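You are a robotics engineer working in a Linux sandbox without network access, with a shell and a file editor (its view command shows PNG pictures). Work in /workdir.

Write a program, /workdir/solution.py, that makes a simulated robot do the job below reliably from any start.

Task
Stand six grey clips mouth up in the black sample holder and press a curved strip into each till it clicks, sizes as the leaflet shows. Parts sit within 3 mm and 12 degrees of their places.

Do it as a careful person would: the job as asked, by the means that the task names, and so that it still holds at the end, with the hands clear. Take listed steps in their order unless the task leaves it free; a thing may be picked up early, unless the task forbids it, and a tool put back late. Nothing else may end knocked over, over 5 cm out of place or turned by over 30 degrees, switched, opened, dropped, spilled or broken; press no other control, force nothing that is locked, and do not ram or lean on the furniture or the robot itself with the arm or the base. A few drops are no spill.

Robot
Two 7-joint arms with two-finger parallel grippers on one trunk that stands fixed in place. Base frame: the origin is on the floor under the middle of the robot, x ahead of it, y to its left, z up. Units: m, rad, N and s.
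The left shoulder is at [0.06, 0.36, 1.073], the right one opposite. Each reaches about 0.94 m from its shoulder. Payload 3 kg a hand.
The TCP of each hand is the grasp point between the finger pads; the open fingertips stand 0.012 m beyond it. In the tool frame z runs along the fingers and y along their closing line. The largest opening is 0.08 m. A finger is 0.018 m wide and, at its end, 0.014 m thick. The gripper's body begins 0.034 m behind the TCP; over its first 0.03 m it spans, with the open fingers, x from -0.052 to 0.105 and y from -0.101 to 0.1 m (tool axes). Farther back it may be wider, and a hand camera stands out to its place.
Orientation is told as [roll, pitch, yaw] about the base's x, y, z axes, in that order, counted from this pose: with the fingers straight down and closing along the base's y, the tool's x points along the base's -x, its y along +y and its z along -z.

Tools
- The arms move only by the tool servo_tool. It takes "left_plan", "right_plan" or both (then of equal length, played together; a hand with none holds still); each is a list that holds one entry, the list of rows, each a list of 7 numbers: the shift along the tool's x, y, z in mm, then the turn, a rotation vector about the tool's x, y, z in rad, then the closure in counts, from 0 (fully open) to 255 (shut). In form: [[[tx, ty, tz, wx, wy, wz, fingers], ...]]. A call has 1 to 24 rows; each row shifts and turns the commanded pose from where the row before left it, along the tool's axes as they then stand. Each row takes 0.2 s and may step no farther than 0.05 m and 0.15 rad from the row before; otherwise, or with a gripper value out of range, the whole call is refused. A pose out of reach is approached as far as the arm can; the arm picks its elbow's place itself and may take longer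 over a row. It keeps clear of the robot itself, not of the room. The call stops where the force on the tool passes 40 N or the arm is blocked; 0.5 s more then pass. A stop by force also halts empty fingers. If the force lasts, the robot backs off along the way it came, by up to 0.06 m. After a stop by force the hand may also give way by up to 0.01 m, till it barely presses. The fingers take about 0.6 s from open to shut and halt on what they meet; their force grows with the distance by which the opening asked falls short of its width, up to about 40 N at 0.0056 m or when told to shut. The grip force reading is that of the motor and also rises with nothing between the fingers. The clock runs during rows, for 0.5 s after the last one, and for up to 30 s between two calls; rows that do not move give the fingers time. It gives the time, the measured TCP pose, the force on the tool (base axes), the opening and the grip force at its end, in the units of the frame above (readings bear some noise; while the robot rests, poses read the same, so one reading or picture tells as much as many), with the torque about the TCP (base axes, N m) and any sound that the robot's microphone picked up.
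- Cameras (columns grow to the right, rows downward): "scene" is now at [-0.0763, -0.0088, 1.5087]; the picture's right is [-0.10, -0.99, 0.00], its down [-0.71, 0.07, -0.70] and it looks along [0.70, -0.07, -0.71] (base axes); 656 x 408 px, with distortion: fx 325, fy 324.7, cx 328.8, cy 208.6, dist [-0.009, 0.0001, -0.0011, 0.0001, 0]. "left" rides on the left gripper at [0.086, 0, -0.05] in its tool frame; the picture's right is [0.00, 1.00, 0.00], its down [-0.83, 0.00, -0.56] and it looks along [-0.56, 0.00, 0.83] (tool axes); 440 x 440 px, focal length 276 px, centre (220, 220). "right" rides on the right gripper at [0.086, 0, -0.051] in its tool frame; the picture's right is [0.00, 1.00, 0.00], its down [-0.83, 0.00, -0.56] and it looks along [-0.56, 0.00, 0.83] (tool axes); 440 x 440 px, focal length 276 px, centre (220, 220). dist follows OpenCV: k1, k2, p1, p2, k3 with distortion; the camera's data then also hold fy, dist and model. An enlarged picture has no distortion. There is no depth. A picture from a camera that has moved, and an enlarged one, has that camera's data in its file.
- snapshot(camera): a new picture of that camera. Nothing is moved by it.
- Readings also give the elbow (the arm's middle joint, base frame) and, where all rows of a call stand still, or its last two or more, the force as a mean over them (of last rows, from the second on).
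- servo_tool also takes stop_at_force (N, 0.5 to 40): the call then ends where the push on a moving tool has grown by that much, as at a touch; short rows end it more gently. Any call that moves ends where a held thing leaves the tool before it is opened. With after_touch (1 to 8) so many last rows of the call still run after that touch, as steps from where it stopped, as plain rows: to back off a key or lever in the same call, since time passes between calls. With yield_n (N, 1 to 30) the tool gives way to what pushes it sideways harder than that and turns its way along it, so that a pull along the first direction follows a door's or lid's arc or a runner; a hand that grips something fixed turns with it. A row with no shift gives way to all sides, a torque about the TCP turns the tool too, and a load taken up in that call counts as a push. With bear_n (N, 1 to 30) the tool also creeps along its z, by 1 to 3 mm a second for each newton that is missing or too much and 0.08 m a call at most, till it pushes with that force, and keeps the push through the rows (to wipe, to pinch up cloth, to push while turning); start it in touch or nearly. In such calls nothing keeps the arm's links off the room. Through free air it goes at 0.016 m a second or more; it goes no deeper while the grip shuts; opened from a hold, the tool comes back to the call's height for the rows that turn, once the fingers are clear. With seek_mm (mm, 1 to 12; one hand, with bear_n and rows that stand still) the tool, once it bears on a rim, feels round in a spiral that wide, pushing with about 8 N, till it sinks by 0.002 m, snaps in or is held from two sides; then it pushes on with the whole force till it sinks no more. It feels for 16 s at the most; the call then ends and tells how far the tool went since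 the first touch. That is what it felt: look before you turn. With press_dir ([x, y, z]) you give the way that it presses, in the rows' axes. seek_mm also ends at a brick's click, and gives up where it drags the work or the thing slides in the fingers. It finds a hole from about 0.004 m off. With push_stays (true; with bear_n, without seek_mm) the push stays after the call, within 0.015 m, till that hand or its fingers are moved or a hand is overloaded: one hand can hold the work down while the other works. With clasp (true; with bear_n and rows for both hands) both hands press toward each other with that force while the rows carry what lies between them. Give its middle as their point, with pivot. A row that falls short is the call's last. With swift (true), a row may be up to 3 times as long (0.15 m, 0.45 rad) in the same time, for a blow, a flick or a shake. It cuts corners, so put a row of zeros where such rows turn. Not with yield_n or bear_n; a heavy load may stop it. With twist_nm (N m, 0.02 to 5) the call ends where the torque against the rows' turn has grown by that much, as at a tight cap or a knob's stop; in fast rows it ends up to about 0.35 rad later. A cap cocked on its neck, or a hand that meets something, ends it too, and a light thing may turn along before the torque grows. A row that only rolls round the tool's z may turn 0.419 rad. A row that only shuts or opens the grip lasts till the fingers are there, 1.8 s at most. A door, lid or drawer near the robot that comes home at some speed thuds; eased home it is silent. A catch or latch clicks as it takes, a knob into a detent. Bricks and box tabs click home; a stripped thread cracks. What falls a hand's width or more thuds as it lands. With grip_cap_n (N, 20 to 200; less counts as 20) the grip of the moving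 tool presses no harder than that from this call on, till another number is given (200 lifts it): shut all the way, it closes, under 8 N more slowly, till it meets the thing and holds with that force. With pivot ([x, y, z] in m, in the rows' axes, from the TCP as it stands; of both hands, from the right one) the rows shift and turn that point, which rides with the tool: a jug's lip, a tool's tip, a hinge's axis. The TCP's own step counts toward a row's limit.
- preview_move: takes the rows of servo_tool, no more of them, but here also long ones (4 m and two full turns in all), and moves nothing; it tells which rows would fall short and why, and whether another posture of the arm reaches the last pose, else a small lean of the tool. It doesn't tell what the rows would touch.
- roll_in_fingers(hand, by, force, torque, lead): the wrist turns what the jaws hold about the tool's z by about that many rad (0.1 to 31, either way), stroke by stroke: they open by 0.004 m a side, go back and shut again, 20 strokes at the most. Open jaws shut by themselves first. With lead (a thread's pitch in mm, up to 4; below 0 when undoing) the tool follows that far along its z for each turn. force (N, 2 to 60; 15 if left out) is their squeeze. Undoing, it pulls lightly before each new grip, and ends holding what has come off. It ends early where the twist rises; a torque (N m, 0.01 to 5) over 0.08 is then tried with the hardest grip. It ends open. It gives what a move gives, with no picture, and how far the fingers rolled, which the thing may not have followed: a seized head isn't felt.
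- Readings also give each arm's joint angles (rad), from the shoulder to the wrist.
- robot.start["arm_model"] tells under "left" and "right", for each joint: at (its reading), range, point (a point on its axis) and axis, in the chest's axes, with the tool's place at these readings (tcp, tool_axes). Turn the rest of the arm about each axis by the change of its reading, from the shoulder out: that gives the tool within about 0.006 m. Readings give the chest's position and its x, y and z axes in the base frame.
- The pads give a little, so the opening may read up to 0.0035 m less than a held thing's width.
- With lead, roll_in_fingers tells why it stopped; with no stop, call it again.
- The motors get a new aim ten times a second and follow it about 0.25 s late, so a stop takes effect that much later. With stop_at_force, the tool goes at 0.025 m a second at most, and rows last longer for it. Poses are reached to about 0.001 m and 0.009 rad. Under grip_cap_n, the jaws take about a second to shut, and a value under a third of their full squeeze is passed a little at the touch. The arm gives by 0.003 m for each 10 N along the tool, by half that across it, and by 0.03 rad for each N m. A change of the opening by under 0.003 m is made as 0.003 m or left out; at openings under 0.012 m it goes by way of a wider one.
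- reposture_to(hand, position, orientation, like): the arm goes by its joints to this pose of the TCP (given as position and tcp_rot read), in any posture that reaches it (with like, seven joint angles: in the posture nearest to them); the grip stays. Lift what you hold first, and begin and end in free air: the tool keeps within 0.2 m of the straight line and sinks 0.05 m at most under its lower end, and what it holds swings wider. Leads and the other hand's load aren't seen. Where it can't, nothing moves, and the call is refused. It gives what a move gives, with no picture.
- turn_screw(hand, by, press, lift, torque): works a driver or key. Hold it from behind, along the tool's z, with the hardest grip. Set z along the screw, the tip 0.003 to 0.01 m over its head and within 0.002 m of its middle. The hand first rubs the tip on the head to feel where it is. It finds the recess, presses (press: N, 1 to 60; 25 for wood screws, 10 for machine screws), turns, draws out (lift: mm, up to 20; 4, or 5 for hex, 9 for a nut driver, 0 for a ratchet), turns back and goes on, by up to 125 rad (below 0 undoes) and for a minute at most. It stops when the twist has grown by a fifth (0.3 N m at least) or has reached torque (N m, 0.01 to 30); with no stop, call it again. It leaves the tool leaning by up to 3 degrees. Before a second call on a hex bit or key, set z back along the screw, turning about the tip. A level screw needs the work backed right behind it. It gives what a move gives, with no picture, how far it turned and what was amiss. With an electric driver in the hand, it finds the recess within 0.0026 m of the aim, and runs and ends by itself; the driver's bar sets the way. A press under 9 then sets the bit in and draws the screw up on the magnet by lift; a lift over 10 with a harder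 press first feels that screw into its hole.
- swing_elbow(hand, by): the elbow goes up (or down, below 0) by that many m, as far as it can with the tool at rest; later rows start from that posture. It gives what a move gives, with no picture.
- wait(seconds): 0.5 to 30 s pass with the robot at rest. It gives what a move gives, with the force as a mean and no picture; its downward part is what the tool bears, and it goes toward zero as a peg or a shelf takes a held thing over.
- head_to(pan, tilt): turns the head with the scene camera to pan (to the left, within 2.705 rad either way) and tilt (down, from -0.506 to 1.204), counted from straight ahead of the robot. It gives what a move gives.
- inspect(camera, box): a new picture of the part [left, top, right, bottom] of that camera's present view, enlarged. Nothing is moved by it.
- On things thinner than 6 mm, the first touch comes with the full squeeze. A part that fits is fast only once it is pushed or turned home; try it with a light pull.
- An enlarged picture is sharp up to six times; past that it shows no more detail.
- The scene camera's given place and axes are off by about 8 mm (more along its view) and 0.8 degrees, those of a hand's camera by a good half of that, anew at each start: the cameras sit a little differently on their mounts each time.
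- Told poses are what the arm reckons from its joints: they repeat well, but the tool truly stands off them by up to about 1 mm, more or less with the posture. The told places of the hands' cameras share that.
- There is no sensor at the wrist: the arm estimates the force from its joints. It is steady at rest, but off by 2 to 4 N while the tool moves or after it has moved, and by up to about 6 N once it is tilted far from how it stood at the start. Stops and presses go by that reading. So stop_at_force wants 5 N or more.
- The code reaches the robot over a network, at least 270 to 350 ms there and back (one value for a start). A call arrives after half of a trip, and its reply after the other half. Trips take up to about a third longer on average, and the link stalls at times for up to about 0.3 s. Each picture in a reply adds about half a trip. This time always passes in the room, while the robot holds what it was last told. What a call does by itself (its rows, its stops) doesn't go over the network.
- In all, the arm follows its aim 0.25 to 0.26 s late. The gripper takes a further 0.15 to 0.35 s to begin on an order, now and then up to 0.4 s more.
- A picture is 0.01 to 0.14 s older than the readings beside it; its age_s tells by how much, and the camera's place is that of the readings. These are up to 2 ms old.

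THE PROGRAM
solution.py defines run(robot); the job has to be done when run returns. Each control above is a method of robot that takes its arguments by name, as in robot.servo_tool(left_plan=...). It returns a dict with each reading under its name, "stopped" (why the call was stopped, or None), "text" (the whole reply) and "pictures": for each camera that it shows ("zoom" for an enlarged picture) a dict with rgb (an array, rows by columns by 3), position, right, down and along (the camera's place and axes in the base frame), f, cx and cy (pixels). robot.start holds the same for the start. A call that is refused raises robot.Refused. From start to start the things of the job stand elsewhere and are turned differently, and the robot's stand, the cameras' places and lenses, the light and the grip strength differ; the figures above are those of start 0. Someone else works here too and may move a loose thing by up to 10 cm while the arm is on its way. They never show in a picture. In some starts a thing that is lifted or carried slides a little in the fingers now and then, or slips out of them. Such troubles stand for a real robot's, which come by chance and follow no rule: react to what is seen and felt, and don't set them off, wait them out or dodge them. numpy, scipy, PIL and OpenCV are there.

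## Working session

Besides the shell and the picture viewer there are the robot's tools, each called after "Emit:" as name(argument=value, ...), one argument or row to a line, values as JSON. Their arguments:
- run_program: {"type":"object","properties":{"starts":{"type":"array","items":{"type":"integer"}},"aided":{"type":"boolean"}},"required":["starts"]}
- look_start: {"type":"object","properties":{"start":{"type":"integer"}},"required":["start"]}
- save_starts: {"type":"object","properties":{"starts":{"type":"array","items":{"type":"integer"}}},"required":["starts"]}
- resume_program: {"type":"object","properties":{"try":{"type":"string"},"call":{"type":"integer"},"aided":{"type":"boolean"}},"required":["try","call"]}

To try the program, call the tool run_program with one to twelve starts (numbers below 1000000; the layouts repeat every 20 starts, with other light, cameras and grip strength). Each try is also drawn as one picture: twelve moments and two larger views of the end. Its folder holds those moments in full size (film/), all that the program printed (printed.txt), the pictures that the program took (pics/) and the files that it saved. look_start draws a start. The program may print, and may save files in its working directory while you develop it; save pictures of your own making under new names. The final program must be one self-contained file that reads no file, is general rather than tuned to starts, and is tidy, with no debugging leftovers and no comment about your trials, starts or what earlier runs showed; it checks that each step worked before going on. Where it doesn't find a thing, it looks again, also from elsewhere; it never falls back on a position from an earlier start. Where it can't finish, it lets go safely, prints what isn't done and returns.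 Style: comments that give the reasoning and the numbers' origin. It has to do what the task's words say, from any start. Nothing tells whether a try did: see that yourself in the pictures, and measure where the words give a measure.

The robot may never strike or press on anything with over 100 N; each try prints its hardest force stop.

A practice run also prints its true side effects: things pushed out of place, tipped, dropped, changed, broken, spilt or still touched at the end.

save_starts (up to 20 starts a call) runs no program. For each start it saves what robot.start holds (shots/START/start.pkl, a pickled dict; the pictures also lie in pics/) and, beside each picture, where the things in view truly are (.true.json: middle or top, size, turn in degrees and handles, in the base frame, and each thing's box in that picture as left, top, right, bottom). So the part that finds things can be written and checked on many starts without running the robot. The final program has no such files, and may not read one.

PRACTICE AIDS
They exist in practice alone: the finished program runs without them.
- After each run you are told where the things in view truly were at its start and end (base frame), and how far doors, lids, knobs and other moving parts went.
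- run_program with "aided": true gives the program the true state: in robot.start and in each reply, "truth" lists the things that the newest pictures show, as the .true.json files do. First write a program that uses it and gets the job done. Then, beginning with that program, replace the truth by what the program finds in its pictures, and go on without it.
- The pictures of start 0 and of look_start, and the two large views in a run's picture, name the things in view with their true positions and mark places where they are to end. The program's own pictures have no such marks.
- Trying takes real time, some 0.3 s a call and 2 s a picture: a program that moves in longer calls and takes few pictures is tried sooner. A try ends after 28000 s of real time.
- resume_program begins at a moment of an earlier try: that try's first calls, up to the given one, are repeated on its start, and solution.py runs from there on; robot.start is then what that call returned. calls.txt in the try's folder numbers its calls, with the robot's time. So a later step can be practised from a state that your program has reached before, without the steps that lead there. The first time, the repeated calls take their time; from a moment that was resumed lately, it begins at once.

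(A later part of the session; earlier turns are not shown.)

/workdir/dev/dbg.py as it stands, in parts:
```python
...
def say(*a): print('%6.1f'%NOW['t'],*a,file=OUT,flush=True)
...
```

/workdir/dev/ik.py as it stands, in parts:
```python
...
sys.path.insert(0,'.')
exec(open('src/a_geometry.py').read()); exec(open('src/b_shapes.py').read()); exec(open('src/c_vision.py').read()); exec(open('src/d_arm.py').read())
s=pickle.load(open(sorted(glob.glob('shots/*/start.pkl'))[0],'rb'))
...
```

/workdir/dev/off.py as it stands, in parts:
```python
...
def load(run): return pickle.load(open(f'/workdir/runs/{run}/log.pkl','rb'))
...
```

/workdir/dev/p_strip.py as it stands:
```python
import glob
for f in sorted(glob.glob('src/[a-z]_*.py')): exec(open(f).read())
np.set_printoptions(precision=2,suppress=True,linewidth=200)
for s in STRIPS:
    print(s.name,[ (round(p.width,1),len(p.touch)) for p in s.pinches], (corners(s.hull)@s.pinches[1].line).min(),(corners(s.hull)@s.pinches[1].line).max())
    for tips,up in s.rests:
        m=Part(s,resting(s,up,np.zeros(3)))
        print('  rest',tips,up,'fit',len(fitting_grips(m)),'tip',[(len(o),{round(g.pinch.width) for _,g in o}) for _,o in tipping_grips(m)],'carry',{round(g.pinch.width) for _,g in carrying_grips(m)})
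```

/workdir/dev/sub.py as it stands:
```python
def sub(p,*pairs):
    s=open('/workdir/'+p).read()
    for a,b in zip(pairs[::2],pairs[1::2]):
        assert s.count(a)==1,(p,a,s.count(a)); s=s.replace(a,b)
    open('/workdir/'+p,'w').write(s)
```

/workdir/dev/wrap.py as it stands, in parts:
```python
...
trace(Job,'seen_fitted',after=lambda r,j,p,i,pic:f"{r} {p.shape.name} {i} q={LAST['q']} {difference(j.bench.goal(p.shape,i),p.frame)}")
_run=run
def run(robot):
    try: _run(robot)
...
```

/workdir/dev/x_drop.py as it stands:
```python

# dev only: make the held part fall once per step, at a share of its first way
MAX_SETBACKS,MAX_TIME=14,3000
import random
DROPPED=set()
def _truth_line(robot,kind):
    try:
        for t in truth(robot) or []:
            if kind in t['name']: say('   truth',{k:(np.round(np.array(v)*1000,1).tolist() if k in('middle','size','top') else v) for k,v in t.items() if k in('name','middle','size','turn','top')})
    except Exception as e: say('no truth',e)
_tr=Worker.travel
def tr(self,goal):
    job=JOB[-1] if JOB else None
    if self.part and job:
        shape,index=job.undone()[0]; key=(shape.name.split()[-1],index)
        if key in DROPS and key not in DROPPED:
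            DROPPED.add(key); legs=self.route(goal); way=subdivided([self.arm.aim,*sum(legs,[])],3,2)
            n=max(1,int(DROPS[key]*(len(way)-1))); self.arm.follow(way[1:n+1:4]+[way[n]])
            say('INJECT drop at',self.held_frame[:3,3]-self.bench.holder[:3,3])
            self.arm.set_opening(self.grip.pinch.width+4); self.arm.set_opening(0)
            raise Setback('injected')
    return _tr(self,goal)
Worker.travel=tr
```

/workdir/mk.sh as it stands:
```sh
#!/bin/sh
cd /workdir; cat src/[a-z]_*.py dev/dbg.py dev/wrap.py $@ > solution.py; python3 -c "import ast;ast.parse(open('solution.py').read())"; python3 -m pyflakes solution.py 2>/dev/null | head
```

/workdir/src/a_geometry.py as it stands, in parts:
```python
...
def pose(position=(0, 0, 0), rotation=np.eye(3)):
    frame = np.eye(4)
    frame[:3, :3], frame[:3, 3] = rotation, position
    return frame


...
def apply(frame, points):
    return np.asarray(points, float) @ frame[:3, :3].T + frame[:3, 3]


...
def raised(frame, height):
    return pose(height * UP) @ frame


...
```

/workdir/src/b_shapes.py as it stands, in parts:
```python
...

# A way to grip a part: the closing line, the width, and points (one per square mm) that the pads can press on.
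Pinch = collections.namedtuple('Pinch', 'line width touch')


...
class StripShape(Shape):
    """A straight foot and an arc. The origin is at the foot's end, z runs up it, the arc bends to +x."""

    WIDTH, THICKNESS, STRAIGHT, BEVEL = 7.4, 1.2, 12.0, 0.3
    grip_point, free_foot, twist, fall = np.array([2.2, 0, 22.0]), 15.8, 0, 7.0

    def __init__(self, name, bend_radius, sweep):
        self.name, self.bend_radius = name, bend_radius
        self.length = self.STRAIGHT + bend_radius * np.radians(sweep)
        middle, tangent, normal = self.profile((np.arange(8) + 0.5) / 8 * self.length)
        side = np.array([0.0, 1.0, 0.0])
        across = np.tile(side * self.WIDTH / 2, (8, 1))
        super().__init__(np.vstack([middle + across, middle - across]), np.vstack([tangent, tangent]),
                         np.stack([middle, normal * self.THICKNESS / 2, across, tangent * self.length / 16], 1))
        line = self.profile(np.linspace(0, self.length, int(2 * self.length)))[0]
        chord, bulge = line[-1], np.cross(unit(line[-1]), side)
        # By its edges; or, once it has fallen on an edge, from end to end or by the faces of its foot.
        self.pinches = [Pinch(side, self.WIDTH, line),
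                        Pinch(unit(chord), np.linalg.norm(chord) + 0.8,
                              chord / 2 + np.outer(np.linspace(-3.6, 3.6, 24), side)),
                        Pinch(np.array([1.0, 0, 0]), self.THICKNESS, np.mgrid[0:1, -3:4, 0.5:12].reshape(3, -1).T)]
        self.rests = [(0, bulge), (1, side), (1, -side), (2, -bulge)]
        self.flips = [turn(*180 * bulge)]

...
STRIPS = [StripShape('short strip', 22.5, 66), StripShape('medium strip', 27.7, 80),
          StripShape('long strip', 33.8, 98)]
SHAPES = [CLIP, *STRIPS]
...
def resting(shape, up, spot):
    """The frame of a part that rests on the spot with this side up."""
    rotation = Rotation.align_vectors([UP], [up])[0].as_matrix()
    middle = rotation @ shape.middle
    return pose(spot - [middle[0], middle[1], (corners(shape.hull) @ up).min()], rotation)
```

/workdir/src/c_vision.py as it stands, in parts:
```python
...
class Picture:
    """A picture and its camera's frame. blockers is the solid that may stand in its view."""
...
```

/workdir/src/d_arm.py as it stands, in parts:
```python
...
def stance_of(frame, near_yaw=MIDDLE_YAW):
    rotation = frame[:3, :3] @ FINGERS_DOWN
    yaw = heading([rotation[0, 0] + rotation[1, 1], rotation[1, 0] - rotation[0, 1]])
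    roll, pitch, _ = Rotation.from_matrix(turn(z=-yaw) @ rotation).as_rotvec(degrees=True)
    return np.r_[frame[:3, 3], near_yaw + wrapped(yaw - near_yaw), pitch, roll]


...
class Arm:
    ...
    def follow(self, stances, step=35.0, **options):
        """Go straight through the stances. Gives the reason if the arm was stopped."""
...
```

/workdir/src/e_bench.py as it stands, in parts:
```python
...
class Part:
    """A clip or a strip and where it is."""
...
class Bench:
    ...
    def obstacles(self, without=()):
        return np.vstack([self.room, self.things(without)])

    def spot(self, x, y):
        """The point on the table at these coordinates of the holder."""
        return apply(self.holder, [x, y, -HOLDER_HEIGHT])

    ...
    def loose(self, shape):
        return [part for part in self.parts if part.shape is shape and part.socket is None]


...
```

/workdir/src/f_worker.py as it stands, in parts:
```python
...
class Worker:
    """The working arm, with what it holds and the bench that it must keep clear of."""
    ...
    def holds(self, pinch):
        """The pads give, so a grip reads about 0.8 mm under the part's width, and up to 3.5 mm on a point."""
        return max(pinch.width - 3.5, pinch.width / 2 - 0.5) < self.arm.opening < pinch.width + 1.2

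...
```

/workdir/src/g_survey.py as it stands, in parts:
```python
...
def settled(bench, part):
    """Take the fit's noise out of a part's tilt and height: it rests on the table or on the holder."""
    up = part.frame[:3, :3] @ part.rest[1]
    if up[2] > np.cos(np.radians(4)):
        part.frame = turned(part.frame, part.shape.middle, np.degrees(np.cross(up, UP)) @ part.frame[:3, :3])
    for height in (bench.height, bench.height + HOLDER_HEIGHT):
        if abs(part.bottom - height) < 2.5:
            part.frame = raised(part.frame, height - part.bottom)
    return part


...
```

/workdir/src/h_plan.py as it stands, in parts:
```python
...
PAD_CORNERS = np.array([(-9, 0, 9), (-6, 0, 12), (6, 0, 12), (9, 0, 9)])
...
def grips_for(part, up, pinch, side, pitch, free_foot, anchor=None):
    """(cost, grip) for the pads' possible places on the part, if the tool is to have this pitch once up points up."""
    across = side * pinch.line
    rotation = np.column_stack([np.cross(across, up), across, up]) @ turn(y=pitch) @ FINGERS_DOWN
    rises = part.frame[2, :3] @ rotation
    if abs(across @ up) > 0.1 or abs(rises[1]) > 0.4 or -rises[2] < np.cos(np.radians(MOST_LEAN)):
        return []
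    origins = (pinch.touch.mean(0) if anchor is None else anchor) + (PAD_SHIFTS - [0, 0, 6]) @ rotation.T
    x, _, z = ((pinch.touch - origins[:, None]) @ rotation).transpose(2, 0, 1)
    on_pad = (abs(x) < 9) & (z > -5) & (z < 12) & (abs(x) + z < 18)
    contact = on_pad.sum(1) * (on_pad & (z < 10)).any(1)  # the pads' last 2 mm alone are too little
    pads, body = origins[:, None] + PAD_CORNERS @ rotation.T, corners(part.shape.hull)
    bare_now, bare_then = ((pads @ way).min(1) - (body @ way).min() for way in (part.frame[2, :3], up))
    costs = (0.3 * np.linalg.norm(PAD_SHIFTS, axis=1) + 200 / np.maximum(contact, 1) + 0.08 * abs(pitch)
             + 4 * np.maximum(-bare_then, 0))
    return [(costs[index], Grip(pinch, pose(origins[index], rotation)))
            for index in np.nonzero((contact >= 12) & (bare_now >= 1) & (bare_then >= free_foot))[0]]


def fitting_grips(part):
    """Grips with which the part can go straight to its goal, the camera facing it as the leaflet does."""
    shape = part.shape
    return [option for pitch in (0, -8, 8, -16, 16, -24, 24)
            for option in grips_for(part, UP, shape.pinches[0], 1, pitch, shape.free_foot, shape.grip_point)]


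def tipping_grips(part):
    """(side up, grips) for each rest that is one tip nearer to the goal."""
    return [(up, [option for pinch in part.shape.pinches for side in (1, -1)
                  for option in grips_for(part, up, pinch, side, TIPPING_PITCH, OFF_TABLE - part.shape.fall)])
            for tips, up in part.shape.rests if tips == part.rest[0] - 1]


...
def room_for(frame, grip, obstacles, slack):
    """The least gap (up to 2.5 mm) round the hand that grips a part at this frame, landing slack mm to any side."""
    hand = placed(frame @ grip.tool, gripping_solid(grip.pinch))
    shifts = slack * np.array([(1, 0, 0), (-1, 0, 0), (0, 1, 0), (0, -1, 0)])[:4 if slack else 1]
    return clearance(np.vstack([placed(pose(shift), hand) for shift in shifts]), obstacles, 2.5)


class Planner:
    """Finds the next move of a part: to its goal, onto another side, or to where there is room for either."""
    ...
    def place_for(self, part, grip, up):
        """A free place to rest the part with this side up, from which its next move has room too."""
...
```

```bash
cd /workdir; cat dev/show.py; python3 dev/show.py 'runs/031_start0' 5 t585:660; ls runs/031_start0; sed -n 1,5p runs/031_start0/calls.txt
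```

```text
import sys,pickle,cv2,numpy as np,glob
def mont(z,c):
    z=list(z)
    while len(z)%c: z.append(np.zeros_like(z[0]))
    return np.vstack([np.hstack(z[i:i+c]) for i in range(0,len(z),c)])
cols=int(sys.argv[2]); sel=[s for s in sys.argv[3:] if s[0]!='-']; size=300 if '-s' in sys.argv else 440
ims=[]
for run in sorted(glob.glob(sys.argv[1])):
  L=pickle.load(open(run+'/log.pkl','rb')); L=[l for l in L if 'rgb' in l]
  for i,l in enumerate(L):
    def ok(s):
        if s[0]=='t' and s[1].isdigit(): a,b=s[1:].split(':'); return float(a)<=l['t']<=float(b)
        return (s==str(i)) or (':' in s and int(s.split(':')[0])<=i<int(s.split(':')[1])) or s==l['name']
    if sel and not any(ok(s) for s in sel): continue
    im=np.clip(l['rgb'][...,::-1]*1.25,0,255).astype(np.uint8).copy()
    if '-n' not in sys.argv:
        for d,c in zip(l['drawn'][::-1],((0,0,255),(0,255,0),(255,0,255),(0,255,255))):
            for u in d: cv2.circle(im,tuple(np.round(u).astype(int)),0,c,-1)
    im=cv2.rotate(im,cv2.ROTATE_180)
    im=cv2.resize(im,(size,size),interpolation=cv2.INTER_AREA) if im.shape[:2]!=(size,size) else im.copy()
    cv2.putText(im,f"s{run.split('start')[-1]} {i} {l['name']} t{l['t']:.0f}{l['text']}",(3,14),0,0.45,(0,255,255),1); ims.append(im)
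print(len(ims))
cv2.imwrite('/workdir/pics/m.png',mont(ims[:36 if size==300 else 20],cols))
28
calls.txt
film
film.png
log.pkl
out.txt
pics
printed.txt
solution.py
1 2.7 s servo_tool
2 3.1 s snapshot
3 5.2 s servo_tool
4 6.7 s servo_tool
5 7.1 s inspect
```

View /workdir/pics/m.png

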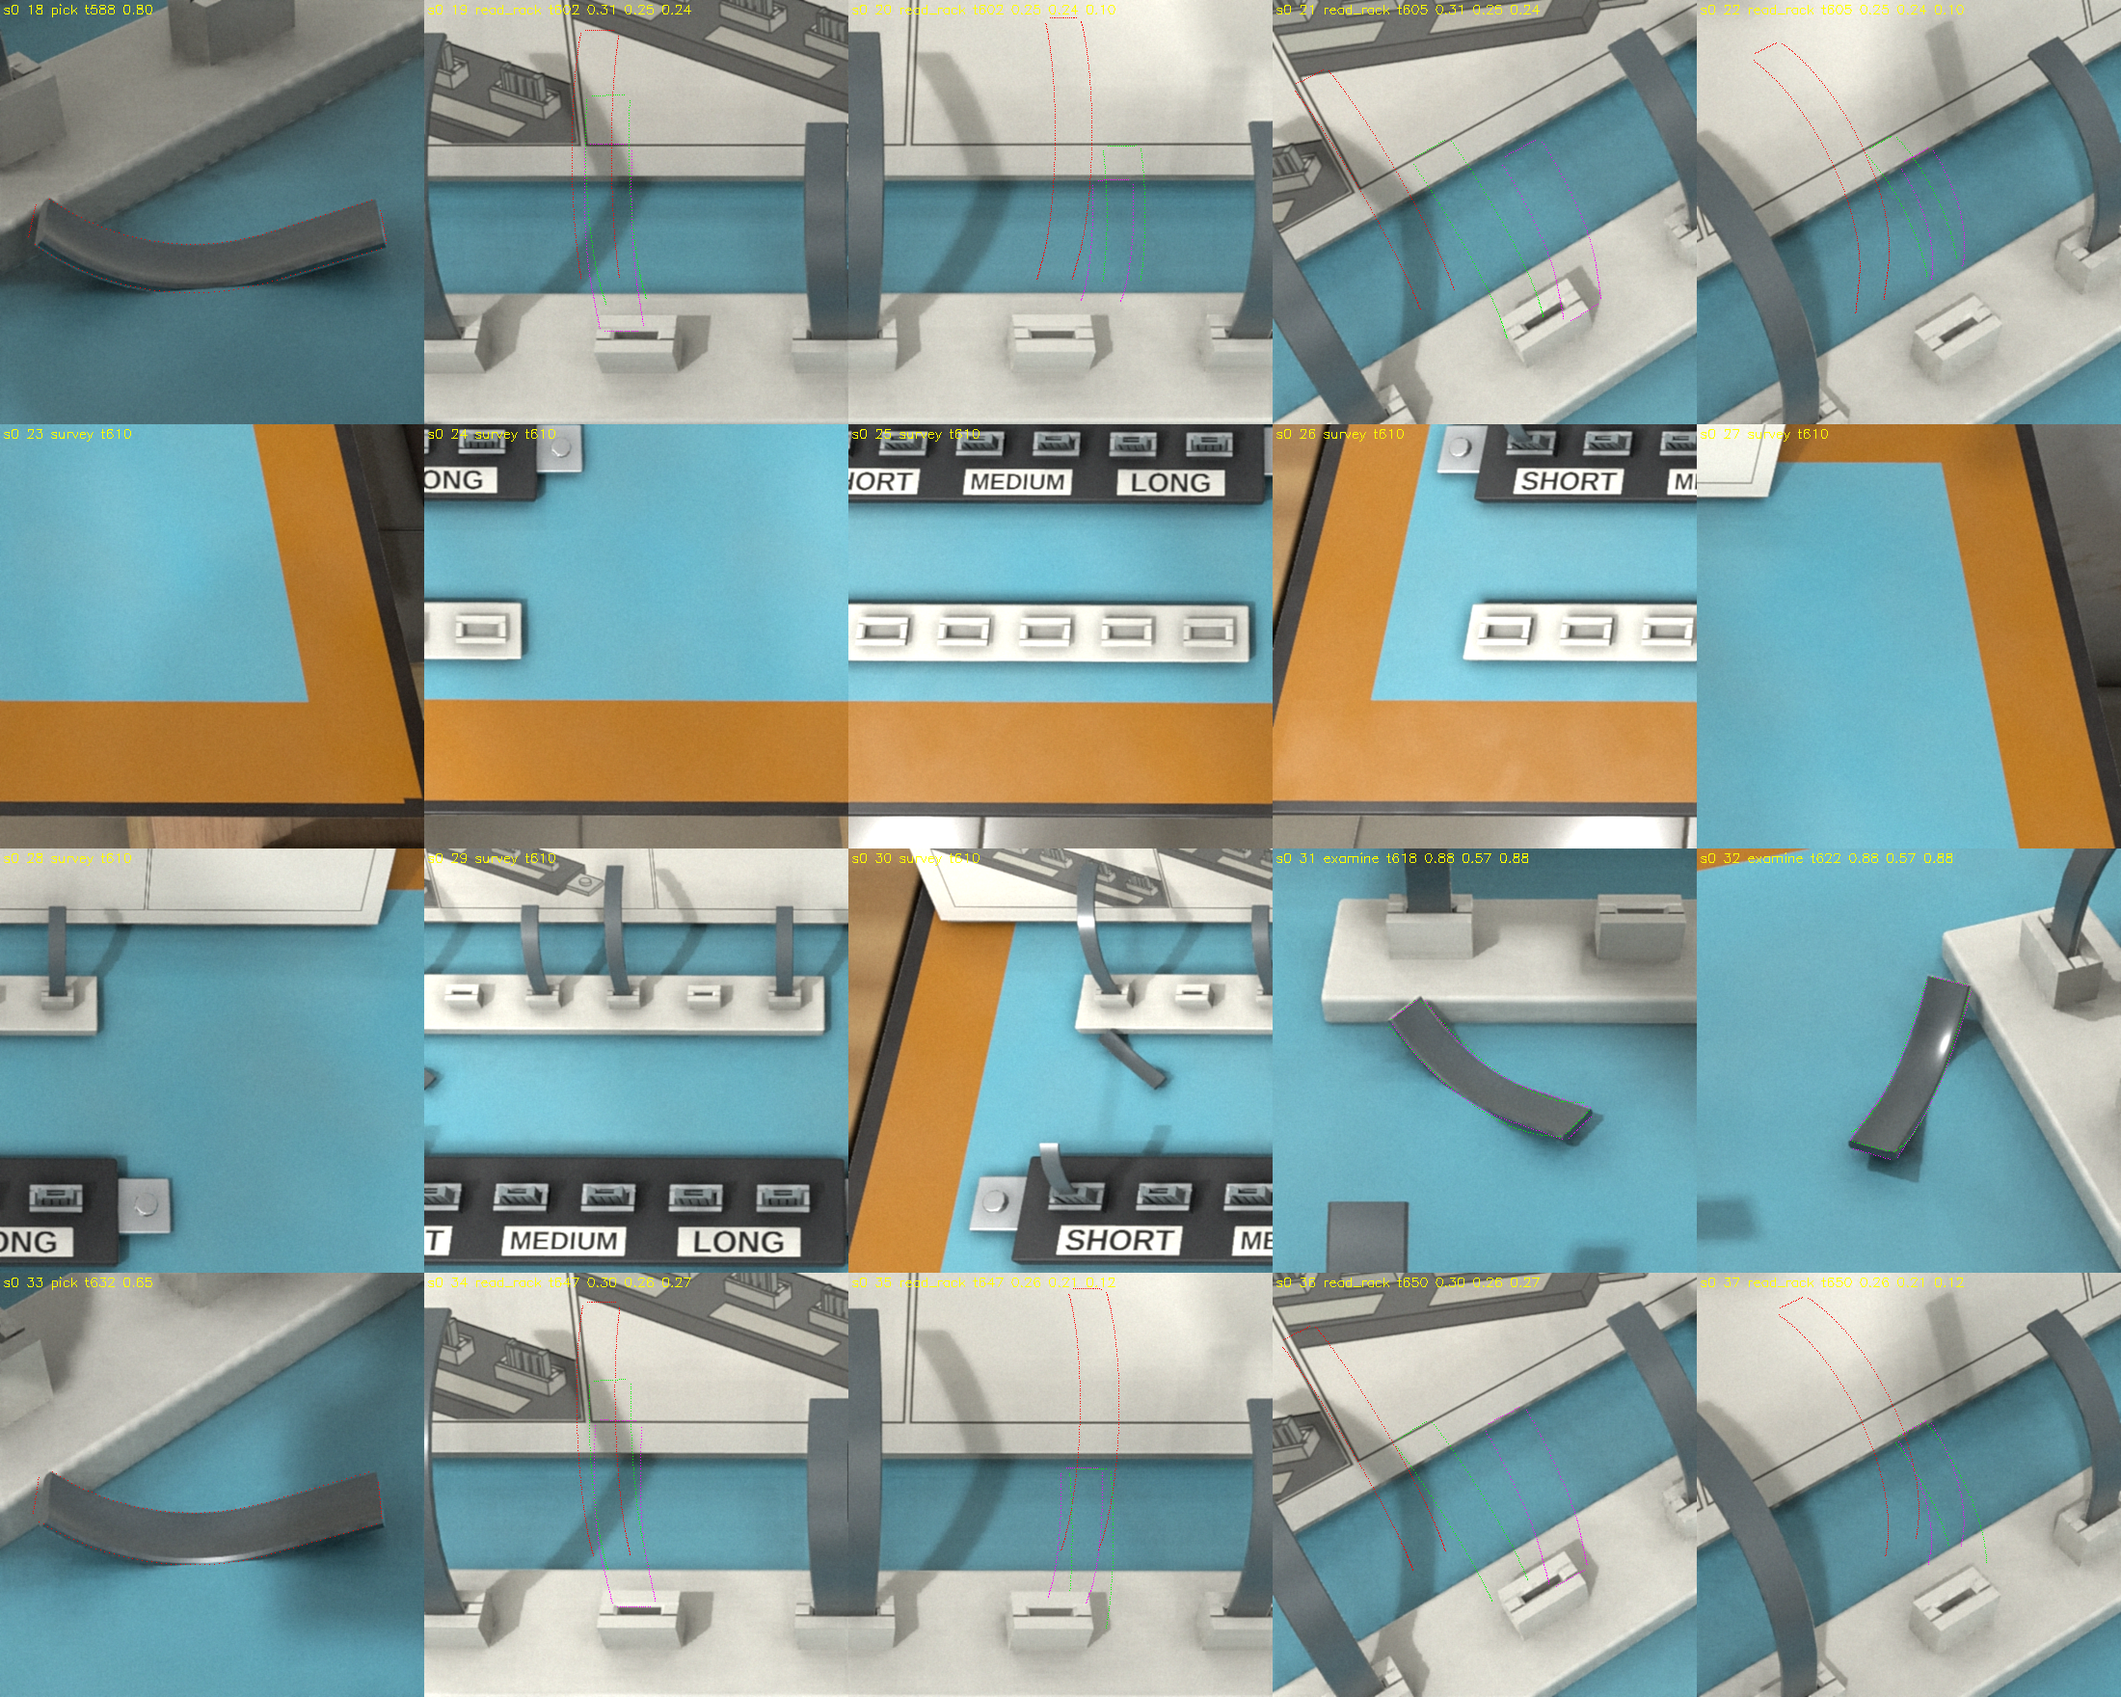

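```bash
cd /workdir/dev; cat > /tmp/e.py <<'EOF'
from sub import sub
sub('src/b_shapes.py',
"""# A way to grip a part: the closing line, the width, and points (one per square mm) that the pads can press on.
Pinch = collections.namedtuple('Pinch', 'line width touch')
""","""# A way to grip a part: the closing line, the width, points (one per square mm) that the pads can press on,
# and how far up from the fingertips the hold must reach.
Pinch = collections.namedtuple('Pinch', 'line width touch depth', defaults=[2.0])
""",
"""                              chord / 2 + np.outer(np.linspace(-3.6, 3.6, 24), side)),
""","""                              chord / 2 + np.outer(np.linspace(-3.6, 3.6, 24), side), 4.0),
""","15.8, 0, 7.0","15.8, 0, 10.0")
sub('src/h_plan.py',
"""(on_pad & (z < 10)).any(1)  # the pads' last 2 mm alone are too little""","""(on_pad & (z < 12 - pinch.depth)).any(1)""",
"""             + 4 * np.maximum(-bare_then, 0))""","""             + 4 * np.maximum(-bare_then, 0) + 6 * pinch.depth)""")
sub('src/g_survey.py',
"""        if abs(part.bottom - height) < 2.5:
            part.frame = raised(part.frame, height - part.bottom)
""","""        if -3.5 < part.bottom - height < 2.5:
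            part.frame = raised(part.frame, height - part.bottom)
""")
sub('dev/x_drop.py',"""            n=max(1,int(DROPS[key]*(len(way)-1))); self.arm.follow(way[1:n+1:4]+[way[n]])
""","""            if isinstance(DROPS[key],tuple):
                x,y,z,yaw,pitch=DROPS[key]; _tr(self,np.r_[self.bench.spot(x,y)+[0,0,z],yaw,pitch,0])
            else: n=max(1,int(DROPS[key]*(len(way)-1))); self.arm.follow(way[1:n+1:4]+[way[n]])
""")
sub('dev/wrap.py',"""_run=run
""","""_cl=Worker.check_load
def cl(self):
    if self.part and not self.holds(self.grip.pinch): say('opening',self.arm.opening,'for',self.grip.pinch.width)
    _cl(self)
Worker.check_load=cl
_run=run
""")
EOF
PYTHONPATH=. python3 /tmp/e.py; cd ..; python3 dev/p_strip.py
cat > /tmp/d.py <<'EOF'

DROPS={('strip',0):(0,-200,60,0,0),('strip',2):(0,-200,60,20,0),('strip',4):(0,-200,60,-20,0)}
EOF
python3 dev/res.py 030_start0 465.1 dev/x_drop.py /tmp/d.py
```

```text
short strip [(7.4, 75), (np.float64(36.0), 24), (1.2, 84)] -0.2276261100643411 35.63147038218134
  rest 0 [-0.93  0.    0.38] fit 42 tip [] carry {7}
  rest 1 [0. 1. 0.] fit 0 tip [(4, {36})] carry {1, 36}
  rest 1 [-0. -1. -0.] fit 0 tip [(4, {36})] carry {1, 36}
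  rest 2 [ 0.93 -0.   -0.38] fit 0 tip [(42, {36}), (42, {36})] carry {36, 7}
medium strip [(7.4, 101), (np.float64(46.3), 24), (1.2, 84)] -0.3020970252080089 46.00185294991169
  rest 0 [-0.86  0.    0.5 ] fit 310 tip [] carry {7}
  rest 1 [0. 1. 0.] fit 0 tip [(3, {46})] carry {1, 46}
  rest 1 [-0. -1. -0.] fit 0 tip [(3, {46})] carry {1, 46}
  rest 2 [ 0.86 -0.   -0.5 ] fit 0 tip [(93, {46}), (93, {46})] carry {46, 7}
long strip [(7.4, 139), (np.float64(60.4), 24), (1.2, 84)] -0.3877327888553775 60.26958704398081
  rest 0 [-0.76  0.    0.65] fit 756 tip [] carry {7}
  rest 1 [0. 1. 0.] fit 0 tip [(3, {60})] carry {1, 60}
  rest 1 [-0. -1. -0.] fit 0 tip [(3, {60})] carry {1, 60}
  rest 2 [ 0.76 -0.   -0.65] fit 0 tip [(194, {60}), (194, {60})] carry {60, 7}
state at 465.1
311 463.5 s servo_tool
312 465.1 s servo_tool
313 465.6 s inspect
314 466.2 s preview_move
315 466.6 s preview_move
```

Emit:
resume_program(
  try="030_start0",
  call=313,
  aided=true,
)

```text
start 0: the program ran to its end; ended at 1228 s after 541 calls; force stops 0; side effects: none; picture: runs/032_start0/film.png
truly, at the start (base frame, m): upright grey clip middle [0.615, -0.061, 0.747], turned -35.0 degrees; upright grey clip middle [0.778, -0.183, 0.747], turned 175.0 degrees; upright grey clip middle [0.77, -0.33, 0.747], turned 154.0 degrees; upright grey clip middle [0.723, -0.235, 0.755], turned 146.0 degrees; upright grey clip middle [0.599, -0.03, 0.747], turned -23.0 degrees; upright grey clip middle [0.577, -0.065, 0.747], turned 138.0 degrees; short sample strip middle [0.812, -0.254, 0.762], turned -90.0 degrees; short sample strip middle [0.812, -0.146, 0.762], turned -90.0 degrees; medium sample strip middle [0.817, -0.29, 0.765], turned -90.0 degrees; medium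 sample strip middle [0.817, -0.182, 0.765], turned -90.0 degrees; long sample strip middle [0.825, -0.11, 0.768], turned -90.0 degrees; long sample strip middle [0.825, -0.218, 0.768], turned -90.0 degrees; white sample box right lid wing middle [0.48, 0.152, 0.741], turned to 0.0 degrees (shut 90.0, open 0.0); white sample box lid middle [0.595, 0.155, 0.741], turned to 0.0 degrees (shut 90.0, open 0.0); white sample box lid flap middle [0.595, 0.059, 0.741], turned to 0.0 degrees (shut 90.0, open 0.0); white sample box right back ear middle [0.47, 0.256, 0.741], turned to 0.0 degrees (shut 90.0, open 0.0)
truly, at the end (base frame, m): upright grey clip middle [0.71, -0.182, 0.755], turned -90.0 degrees; upright grey clip middle [0.71, -0.146, 0.755], turned -90.0 degrees; upright grey clip middle [0.71, -0.218, 0.755], turned -90.0 degrees; upright grey clip middle [0.71, -0.11, 0.755], turned -90.0 degrees; upright grey clip middle [0.71, -0.29, 0.755], turned -89.0 degrees; upright grey clip middle [0.71, -0.254, 0.755], turned -90.0 degrees; short sample strip middle [0.716, -0.11, 0.766], turned -90.0 degrees; short sample strip middle [0.641, -0.383, 0.744], turned -53.0 degrees; medium sample strip middle [0.817, -0.29, 0.765], turned -90.0 degrees; medium sample strip middle [0.817, -0.182, 0.765], turned -90.0 degrees; long sample strip middle [0.825, -0.11, 0.768], turned -90.0 degrees; long sample strip middle [0.825, -0.218, 0.768], turned -90.0 degrees; white sample box right front ear middle [0.469, 0.469, 0.741], turned to -0.0 degrees (shut 90.0, open 0.0); white sample box right side middle [0.469, 0.362, 0.741], turned to 0.0 degrees (shut 90.0, open 0.0); leaflet middle [0.944, -0.23, 0.873], turned -90.0 degrees; white sample box right back ear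 middle [0.47, 0.256, 0.741], turned to 0.0 degrees (shut 90.0, open 0.0)
truly, parts that move: white sample box right lid wing turns from 90 (shut) to 0 (open) degrees: 0 at the start, 0 to 0 on the way, 0 at the end; white sample box lid turns from 90 (shut) to 0 (open) degrees: 0 at the start, 0 to 0 on the way, 0 at the end; white sample box lid flap turns from 90 (shut) to 0 (open) degrees: 0 at the start, 0 to 0 on the way, 0 at the end; white sample box right back ear turns from 90 (shut) to 0 (open) degrees: 0 at the start, 0 to 0 on the way, 0 at the end; white sample box right front ear turns from 90 (shut) to 0 (open) degrees: -0 at the start, -0 to -0 on the way, -0 at the end; white sample box right side turns from 90 (shut) to 0 (open) degrees: 0 at the start, 0 to 0 on the way, 0 at the end; white sample box front wall turns from 90 (shut) to 0 (open) degrees: -0 at the start, -0 to -0 on the way, -0 at the end; white sample box wall top turns from 90 (shut) to 0 (open) degrees: -0 at the start, -0 to -0 on the way, -0 at the end
Stopped: the short strip is no longer where it was
Not done: the short strip at place 2 from the left.
Not done: the medium strip at place 3 from the left.
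Not done: the medium strip at place 4 from the left.
Not done: the long strip at place 5 from the left.
Not done: the long strip at place 6 from the left.
```

```bash
cd /workdir; cat > dev/o.sh <<'EOF'
#!/bin/sh
grep -v "feel\|  press\|align\|seen_fitted\|hover moved\|force on the tool changed\|enter_clip\|HEARD snap\|lower ->\|grey_patches\|read_rack" runs/$1/out.txt | sed 's/  */ /g; s/\[ /[/g; s/\(\.[0-9]\)[0-9]*/\1/g; s/ j \[.*//' | cut -c1-${2:-230}
EOF
chmod +x dev/o.sh; dev/o.sh 032_start0
```

```text
 465.1 == STEP short strip 0
 465.1 next_move -> short strip at [811.2 -146.2 761.9] up=[-0.0 -0. 1. ] yaw=0 slack 0.0: w=7.4 pick [809.5 -146.2 774.1 0.2 -5. -0. ] to GOAL (0.0s)
 477.1 pick -> q=0.9 [808.7 -146.6 761.9] w=6.6 dev [-0.6 0. -0.1 0. -0.1 0. ]
 481.6 INJECT drop at [-7.1 -200.2 23.8]
 484.3 SETBACK injected q 0.9
 487.7 == STEP short strip 0
 515.0 examine -> [696.1 -383.7 744.3] => short strip at [696.1 -383.9 745.0] up=[0.9 0.0 -0.3 ] yaw=23 q=0.8/152 rival 0 n=3 (4.1s)
 515.0 next_move -> short strip at [811.6 -254.2 761.9] up=[-0.0 -0. 1. ] yaw=0 slack 1.5: w=7.4 pick [807.9 -254.3 773.9 0.2 -5. -0. ] to GOAL (0.1s)
 529.7 pick -> q=0.9 [808.8 -254.2 761.9] w=6.6 dev [0.0 0. 0.7 0. -0.2 0. ]
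 564.2 press_home -> True F=[2.1 0.8 23.2] foot z 1.0 (0.0s)
 569.2 == STEP short strip 1
 569.2 next_move -> short strip at [696.1 -383.9 745.0] up=[0.9 0.0 -0.3 ] yaw=23 slack 0.0: w=35.9 pick [693.0 -379.5 755.7 110.3 44.2 -5.6] to [632. -380.6 748.1 0.2 -46. -0. ] (0.1s)
 585.7 pick -> q=0.9 [698.2 -383.8 745.0] w=33.9 dev [0.0 0. -0.7 0. 0.0 0. ]
 603.6 swing_elbow -> (400, [0.3, 0.4, -0.3, 2.1, 0.2, 0.6, -0.2]) (0.0s)
 603.6 == STEP short strip 1
 603.6 next_move -> short strip at [642.8 -380.8 743.0] up=[0. -1. 0.] yaw=-157 slack 0.0: w=1.2 pick [643.8 -368.5 752.8 112.5 0. 0. ] to [648.4 -369.8 752.8 90.2 0. 0. ] (1.1s)
 612.0 SETBACK the short strip is no longer where it was q 0.4
 615.8 == STEP short strip 1
 646.7 examine -> [647.8 -392.1 744.3] => short strip at [646.5 -381.5 743.0] up=[0. -1. -0.] yaw=-163 q=0.8/101 rival 0 n=2 (1.3s)
 646.7 next_move -> short strip at [646.5 -381.5 743.0] up=[0. -1. -0.] yaw=-163 slack 1.5: w=1.2 pick [648.6 -369.4 752.8 107.0 -0. 0. ] to [648.4 -369.8 752.8 90.2 0. 0. ] (1.2s)
 661.6 pick -> q=0.7 [647.9 -380.4 743.0] w=1.0 dev [0.6 0. -0.2 0. -0.0 0. ]
 673.6 swing_elbow -> (400, [-0.0, 0.4, 0.0, 2.0, -0.0, 0.6, -1.5]) (0.0s)
 673.6 == STEP short strip 1
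 673.6 next_move -> short strip at [642.8 -380.8 743.0] up=[0. -1. 0.] yaw=-180 slack 1.5: w=1.2 pick [648.4 -369.8 752.8 90.2 0. 0. ] to [648.4 -369.8 752.8 90.2 0. 0. ] (1.4s)
 679.1 SETBACK the short strip is no longer where it was q 0.4
 682.6 == STEP short strip 1
 706.1 examine -> [642.6 -392.3 744.3] => short strip at [642.3 -383.1 743.0] up=[0. -1. -0.] yaw=-177 q=0.8/94 rival 0 n=2 (2.0s)
 706.1 next_move -> short strip at [642.3 -383.1 743.0] up=[0. -1. -0.] yaw=-177 slack 3.0: w=1.2 pick [647.4 -372.0 752.8 92.8 -0. 0. ] to [648.4 -369.8 752.8 90.2 0. 0. ] (1.2s)
 721.0 pick -> q=0.7 [643.9 -380.6 743.0] w=0.7 dev [0.4 0. -0.1 0. 0.1 0. ]
 732.2 swing_elbow -> (400, [-0.0, 0.4, 0.0, 2.0, -0.0, 0.6, -1.5]) (0.0s)
 732.2 == STEP short strip 1
 732.2 next_move -> short strip at [642.8 -380.8 743.0] up=[0. -1. 0.] yaw=-180 slack 3.0: w=1.2 pick [648.4 -369.8 752.8 90.2 0. 0. ] to [648.4 -369.8 752.8 90.2 0. 0. ] (1.1s)
 737.4 SETBACK the short strip is no longer where it was q 0.5
 740.9 == STEP short strip 1
 831.7 examine -> [643.1 -392.4 744.3] => short strip at [642.7 -383.5 743.0] up=[0. -1. -0.] yaw=-178 q=0.7/213 rival 0 n=5 lean (84.2s)
 831.7 next_move -> short strip at [642.7 -383.5 743.0] up=[0. -1. -0.] yaw=-178 slack 4.5: w=1.2 pick [648.0 -372.4 752.8 91.6 -0. 0. ] to [648.4 -369.8 752.8 90.2 0. 0. ] (1.2s)
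 875.7 pick -> q=0.6 [643.9 -381.9 743.0] w=0.7 dev [0. 0. -0.5 0. -0.1 0. ]
 887.3 swing_elbow -> (400, [-0.1, 0.4, 0.1, 2.0, -0.0, 0.6, -1.5]) (0.0s)
 887.3 == STEP short strip 1
 887.3 next_move -> short strip at [642.8 -380.8 743.0] up=[0. -1. 0.] yaw=-180 slack 4.5: w=1.2 pick [648.4 -369.8 752.8 90.2 0. 0. ] to [648.4 -369.8 752.8 90.2 0. 0. ] (1.2s)
 892.6 SETBACK the short strip is no longer where it was q 0.5
 896.4 == STEP short strip 1
 939.2 examine -> [644.0 -388.6 744.3] => short strip at [641.8 -380.4 743.0] up=[0. -1. -0.] yaw=-176 q=0.8/145 rival 0 n=3 (16.0s)
 939.2 next_move -> short strip at [641.8 -380.4 743.0] up=[0. -1. -0.] yaw=-176 slack 4.5: w=1.2 pick [646.7 -369.2 752.8 93.5 -0. 0. ] to [648.4 -369.8 752.8 90.2 0. 0. ] (0.1s)
 955.9 pick -> q=0.5 [642.9 -381.4 743.0] w=0.7 dev [0.0 0. -0.5 0. 0.1 0. ]
 967.6 swing_elbow -> (400, [-0.2, 0.4, 0.1, 2.0, -0.1, 0.6, -1.4]) (0.0s)
 967.6 == STEP short strip 1
 967.6 next_move -> short strip at [642.8 -380.8 743.0] up=[0. -1. 0.] yaw=-180 slack 4.5: w=1.2 pick [648.4 -369.8 752.8 90.2 0. 0. ] to [648.4 -369.8 752.8 90.2 0. 0. ] (1.0s)
 982.8 pick -> q=0.5 [643.7 -380.6 743.0] w=0.7 dev [0.0 0. -0.5 0. 0.0 0. ]
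 994.4 swing_elbow -> (400, [-0.2, 0.4, 0.2, 2.0, -0.1, 0.6, -1.4]) (0.0s)
 994.4 == STEP short strip 1
 994.4 next_move -> short strip at [642.8 -380.8 743.0] up=[0. -1. 0.] yaw=-180 slack 4.5: w=1.2 pick [648.4 -369.8 752.8 90.2 0. 0. ] to [648.4 -369.8 752.8 90.2 0. 0. ] (0.9s)
1006.1 pick -> q=0.7 [643.4 -381.2 743.0] w=0.7 dev [-0.5 0. 0.1 0. 0.0 0. ]
1017.1 swing_elbow -> (400, [-0.2, 0.4, 0.2, 2.0, -0.1, 0.6, -1.4]) (0.0s)
1017.1 == STEP short strip 1
1017.1 next_move -> short strip at [642.8 -380.8 743.0] up=[0. -1. 0.] yaw=-180 slack 4.5: w=1.2 pick [648.4 -369.8 752.8 90.2 0. 0. ] to [648.4 -369.8 752.8 90.2 0. 0. ] (1.2s)
1029.0 pick -> q=0.7 [644.2 -380.8 743.0] w=0.7 dev [-0.1 0. -0.3 0. -0.3 0. ]
1040.6 swing_elbow -> (400, [-0.2, 0.4, 0.2, 2.0, -0.1, 0.6, -1.4]) (0.0s)
1040.6 == STEP short strip 1
1040.6 next_move -> short strip at [642.8 -380.8 743.0] up=[0. -1. 0.] yaw=-180 slack 4.5: w=1.2 pick [648.4 -369.8 752.8 90.2 0. 0. ] to [648.4 -369.8 752.8 90.2 0. 0. ] (1.4s)
1053.7 pick -> q=0.6 [643.3 -379.8 743.0] w=0.3 dev [0.0 0. -0.6 0. 0.2 0. ]
1064.7 swing_elbow -> (400, [-0.2, 0.4, 0.2, 2.0, -0.1, 0.6, -1.4]) (0.0s)
1064.7 == STEP short strip 1
1064.7 next_move -> short strip at [642.8 -380.8 743.0] up=[0. -1. 0.] yaw=-180 slack 4.5: w=1.2 pick [648.4 -369.8 752.8 90.2 0. 0. ] to [648.4 -369.8 752.8 90.2 0. 0. ] (1.3s)
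1077.4 pick -> q=0.5 [644.0 -382.7 743.0] w=1.0 dev [0.1 0. -0.3 0. -0.1 0. ]
1089.0 swing_elbow -> (400, [-0.2, 0.4, 0.2, 2.0, -0.1, 0.6, -1.4]) (0.0s)
1089.0 == STEP short strip 1
1089.0 next_move -> short strip at [642.8 -380.8 743.0] up=[0. -1. 0.] yaw=-180 slack 4.5: w=1.2 pick [648.4 -369.8 752.8 90.2 0. 0. ] to [648.4 -369.8 752.8 90.2 0. 0. ] (1.2s)
1094.2 SETBACK the short strip is no longer where it was q 0.4
1097.8 == STEP short strip 1
1121.1 examine -> [642.6 -390.7 744.3] => short strip at [643.8 -378.6 743.0] up=[0. -1. -0.] yaw=-176 q=0.8/97 rival 0 n=2 (1.3s)
1121.1 next_move -> short strip at [643.8 -378.6 743.0] up=[0. -1. -0.] yaw=-176 slack 4.5: w=1.2 pick [648.6 -367.3 752.8 94.2 -0. 0. ] to [648.4 -369.8 752.8 90.2 0. 0. ] (0.1s)
1135.2 pick -> q=0.6 [644.1 -380.8 743.0] w=1.0 dev [-0.1 0. -0.4 0. 0.2 0. ]
1146.4 swing_elbow -> (400, [-0.3, 0.4, 0.2, 2.0, -0.2, 0.6, -1.4]) (0.0s)
1146.4 == STEP short strip 1
1146.4 next_move -> short strip at [642.8 -380.8 743.0] up=[0. -1. 0.] yaw=-180 slack 4.5: w=1.2 pick [648.4 -369.8 752.8 90.2 0. 0. ] to [648.4 -369.8 752.8 90.2 0. 0. ] (1.2s)
1152.0 SETBACK the short strip is no longer where it was q 0.4
1155.7 == STEP short strip 1
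1179.9 examine -> [644.9 -390.5 744.3] => short strip at [645.6 -379.9 743.0] up=[0. -1. -0.] yaw=-176 q=0.8/92 rival 0 n=2 lean (13.4s)
1179.9 next_move -> short strip at [645.6 -379.9 743.0] up=[0. -1. -0.] yaw=-176 slack 4.5: w=1.2 pick [650.3 -368.6 752.8 94.3 -0. 0. ] to [648.4 -369.8 752.8 90.2 0. 0. ] (0.1s)
1205.0 pick -> q=0.6 [645.7 -381.2 743.0] w=1.0 dev [1.2 0. -0.1 0. 0.1 0. ]
1216.3 swing_elbow -> (400, [-0.3, 0.4, 0.3, 2.0, -0.2, 0.6, -1.4]) (0.0s)
1216.3 == STEP short strip 1
1216.3 next_move -> short strip at [642.8 -380.8 743.0] up=[0. -1. 0.] yaw=-180 slack 4.5: w=1.2 pick [648.4 -369.8 752.8 90.2 0. 0. ] to [648.4 -369.8 752.8 90.2 0. 0. ] (1.3s)
1221.7 SETBACK the short strip is no longer where it was q 0.4
1227.5 END
```

```bash
cd /workdir; python3 dev/show.py 'runs/032_start0' 4 t608:609.9 t640:680 t735:737 | tail -1; python3 - <<'EOF'
import pickle,cv2,numpy as np
L=[l for l in pickle.load(open('runs/032_start0/log.pkl','rb')) if 'rgb' in l and l['name'] in('pick','examine') and 600<l['t']<760]
print([(l['name'],round(l['t'])) for l in L])
EOF
python3 dev/show.py 'runs/032_start0' 4 t608:612 t640:680 t700:708 t735:738
```

```text
4
[('pick', 612), ('examine', 643), ('examine', 647), ('pick', 655), ('pick', 679), ('examine', 702), ('examine', 706), ('pick', 714), ('pick', 737)]
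8
```

View /workdir/pics/m.png

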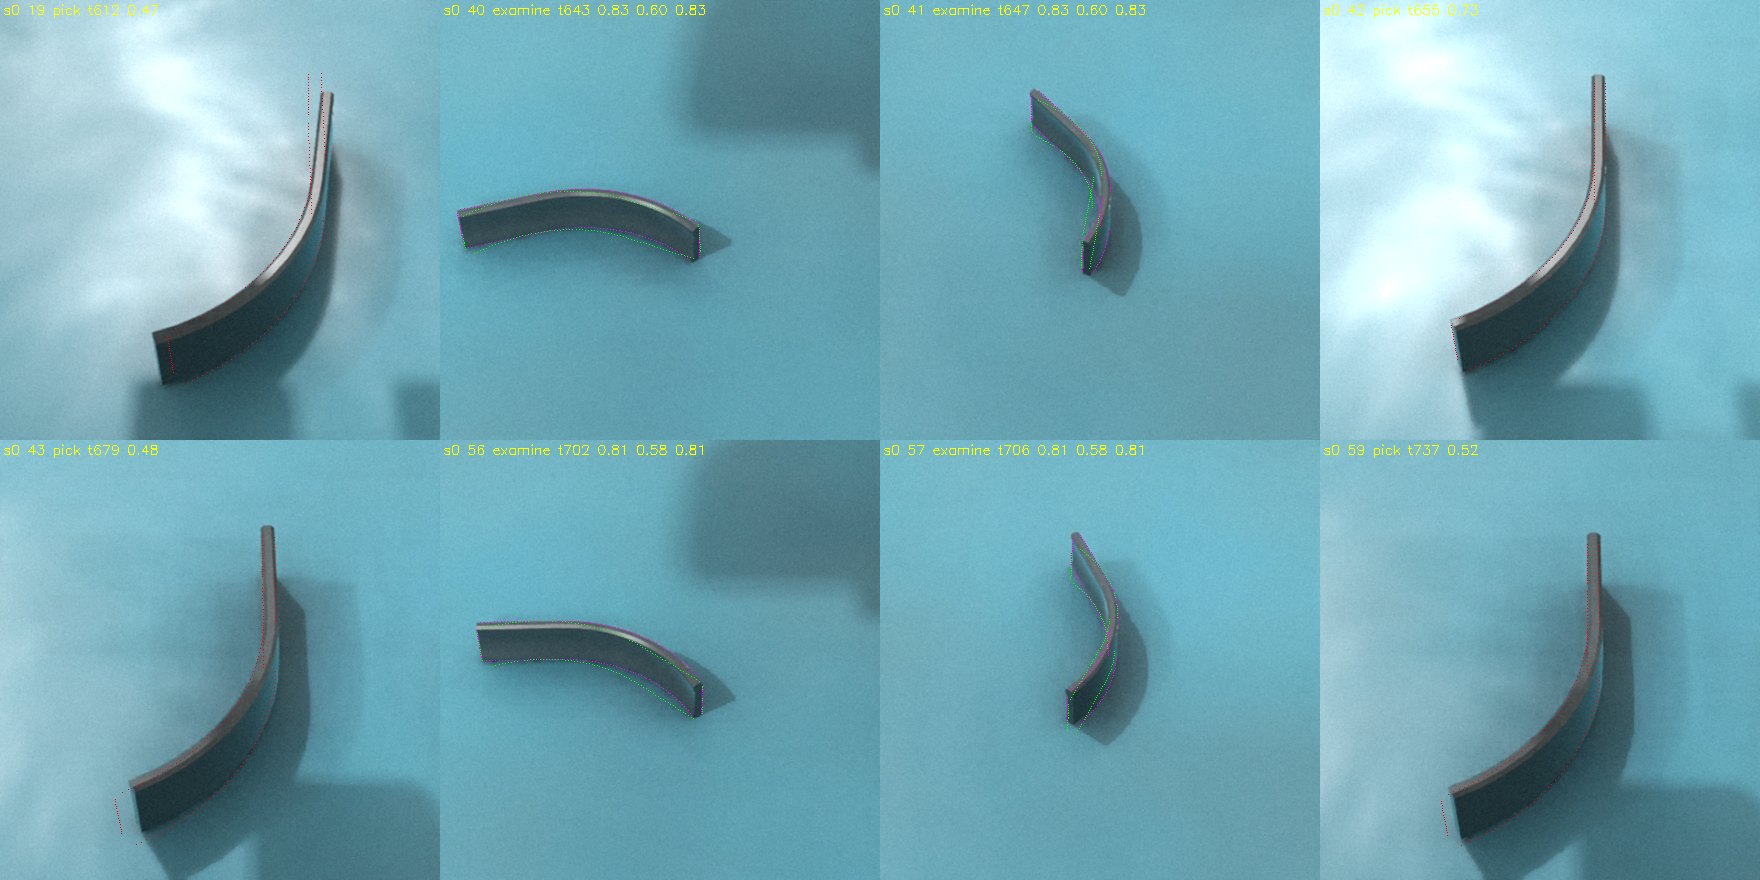

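```bash
cd /workdir; cat > dev/off.py <<'EOF'
# offline helpers: exec(open('dev/off.py').read())
import glob,pickle,io,base64,time
for f in sorted(glob.glob('src/[a-z]_*.py')): exec(open(f).read())
np.set_printoptions(precision=2,suppress=True,linewidth=200)
class _U(pickle.Unpickler):
    def persistent_load(self,k): return SHAPES[k[1]] if k[0]=='shape' else None if k[0]=='robot' else globals()[k[1]]
def log(run): return pickle.load(open(f'runs/{run}/log.pkl','rb'))
def state(L,t): return _U(io.BytesIO(min((l for l in L if l['name']=='state'),key=lambda l:abs(l['t']-t))['state'])).load()
def pic(l):
    p=Picture.__new__(Picture); p.told,p.frame,p.focal,p.centre,p.rgb,p.blockers,p.maps=l['told'],l['frame'],l['focal'],l['centre'],l['rgb'].astype(np.float32),l['blockers'],{}; return p
EOF
cat > /tmp/t.py <<'EOF'
exec(open('dev/off.py').read())
L=log('032_start0'); J=state(L,673.6); B=J.bench
P=Planner(None,B); P.reaches=lambda *t:True
part=B.loose(STRIPS[0])[0]
for up,opts in tipping_grips(part):
    for c,g in opts:
        m=Part(part.shape,resting(part.shape,up,np.zeros(3)))
        print(c,stance_of(part.frame@g.tool),room_for(part.frame,g,B.obstacles([part]),0),stance_of(m.frame@g.tool), apply(m.frame @ g.tool, PAD_CORNERS)[:, 2].min(), P.place_for(part,g,up) is not None)
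    on=min(fitting_grips(m),key=lambda o:o[0])[1]; print('onward',stance_of(m.frame@on.tool), room_for(pose(B.spot(-100,-200))@m.frame,on,B.obstacles([part]),0))
EOF
python3 /tmp/t.py
```

```text
71.02969299135805 [ 645.9  -381.84  753.39  -22.08   44.     -0.  ] 2.231673558574066 [ -0.2  -10.33   4.97  90.   -46.     0.  ] -7.754284503766378 False
74.70365193459229 [ 645.23 -381.57  754.08  -22.08   44.     -0.  ] 2.5 [ -0.2  -11.03   4.25  90.   -46.     0.  ] -8.473624304105028 False
76.05978811727078 [ 644.75 -381.37  753.54  -22.08   44.     -0.  ] 2.386827078779042 [ -0.2  -10.49   3.73  90.   -46.     0.  ] -8.994618081949277 False
80.03518975110806 [ 644.56 -381.3   754.77  -22.08   44.     -0.  ] 2.5 [ -0.2  -11.72   3.53  90.   -46.     0.  ] -9.19296410444368 False
onward [ 8.89  0.   14.06  0.   43.7   0.  ] 2.2424574485632007
```

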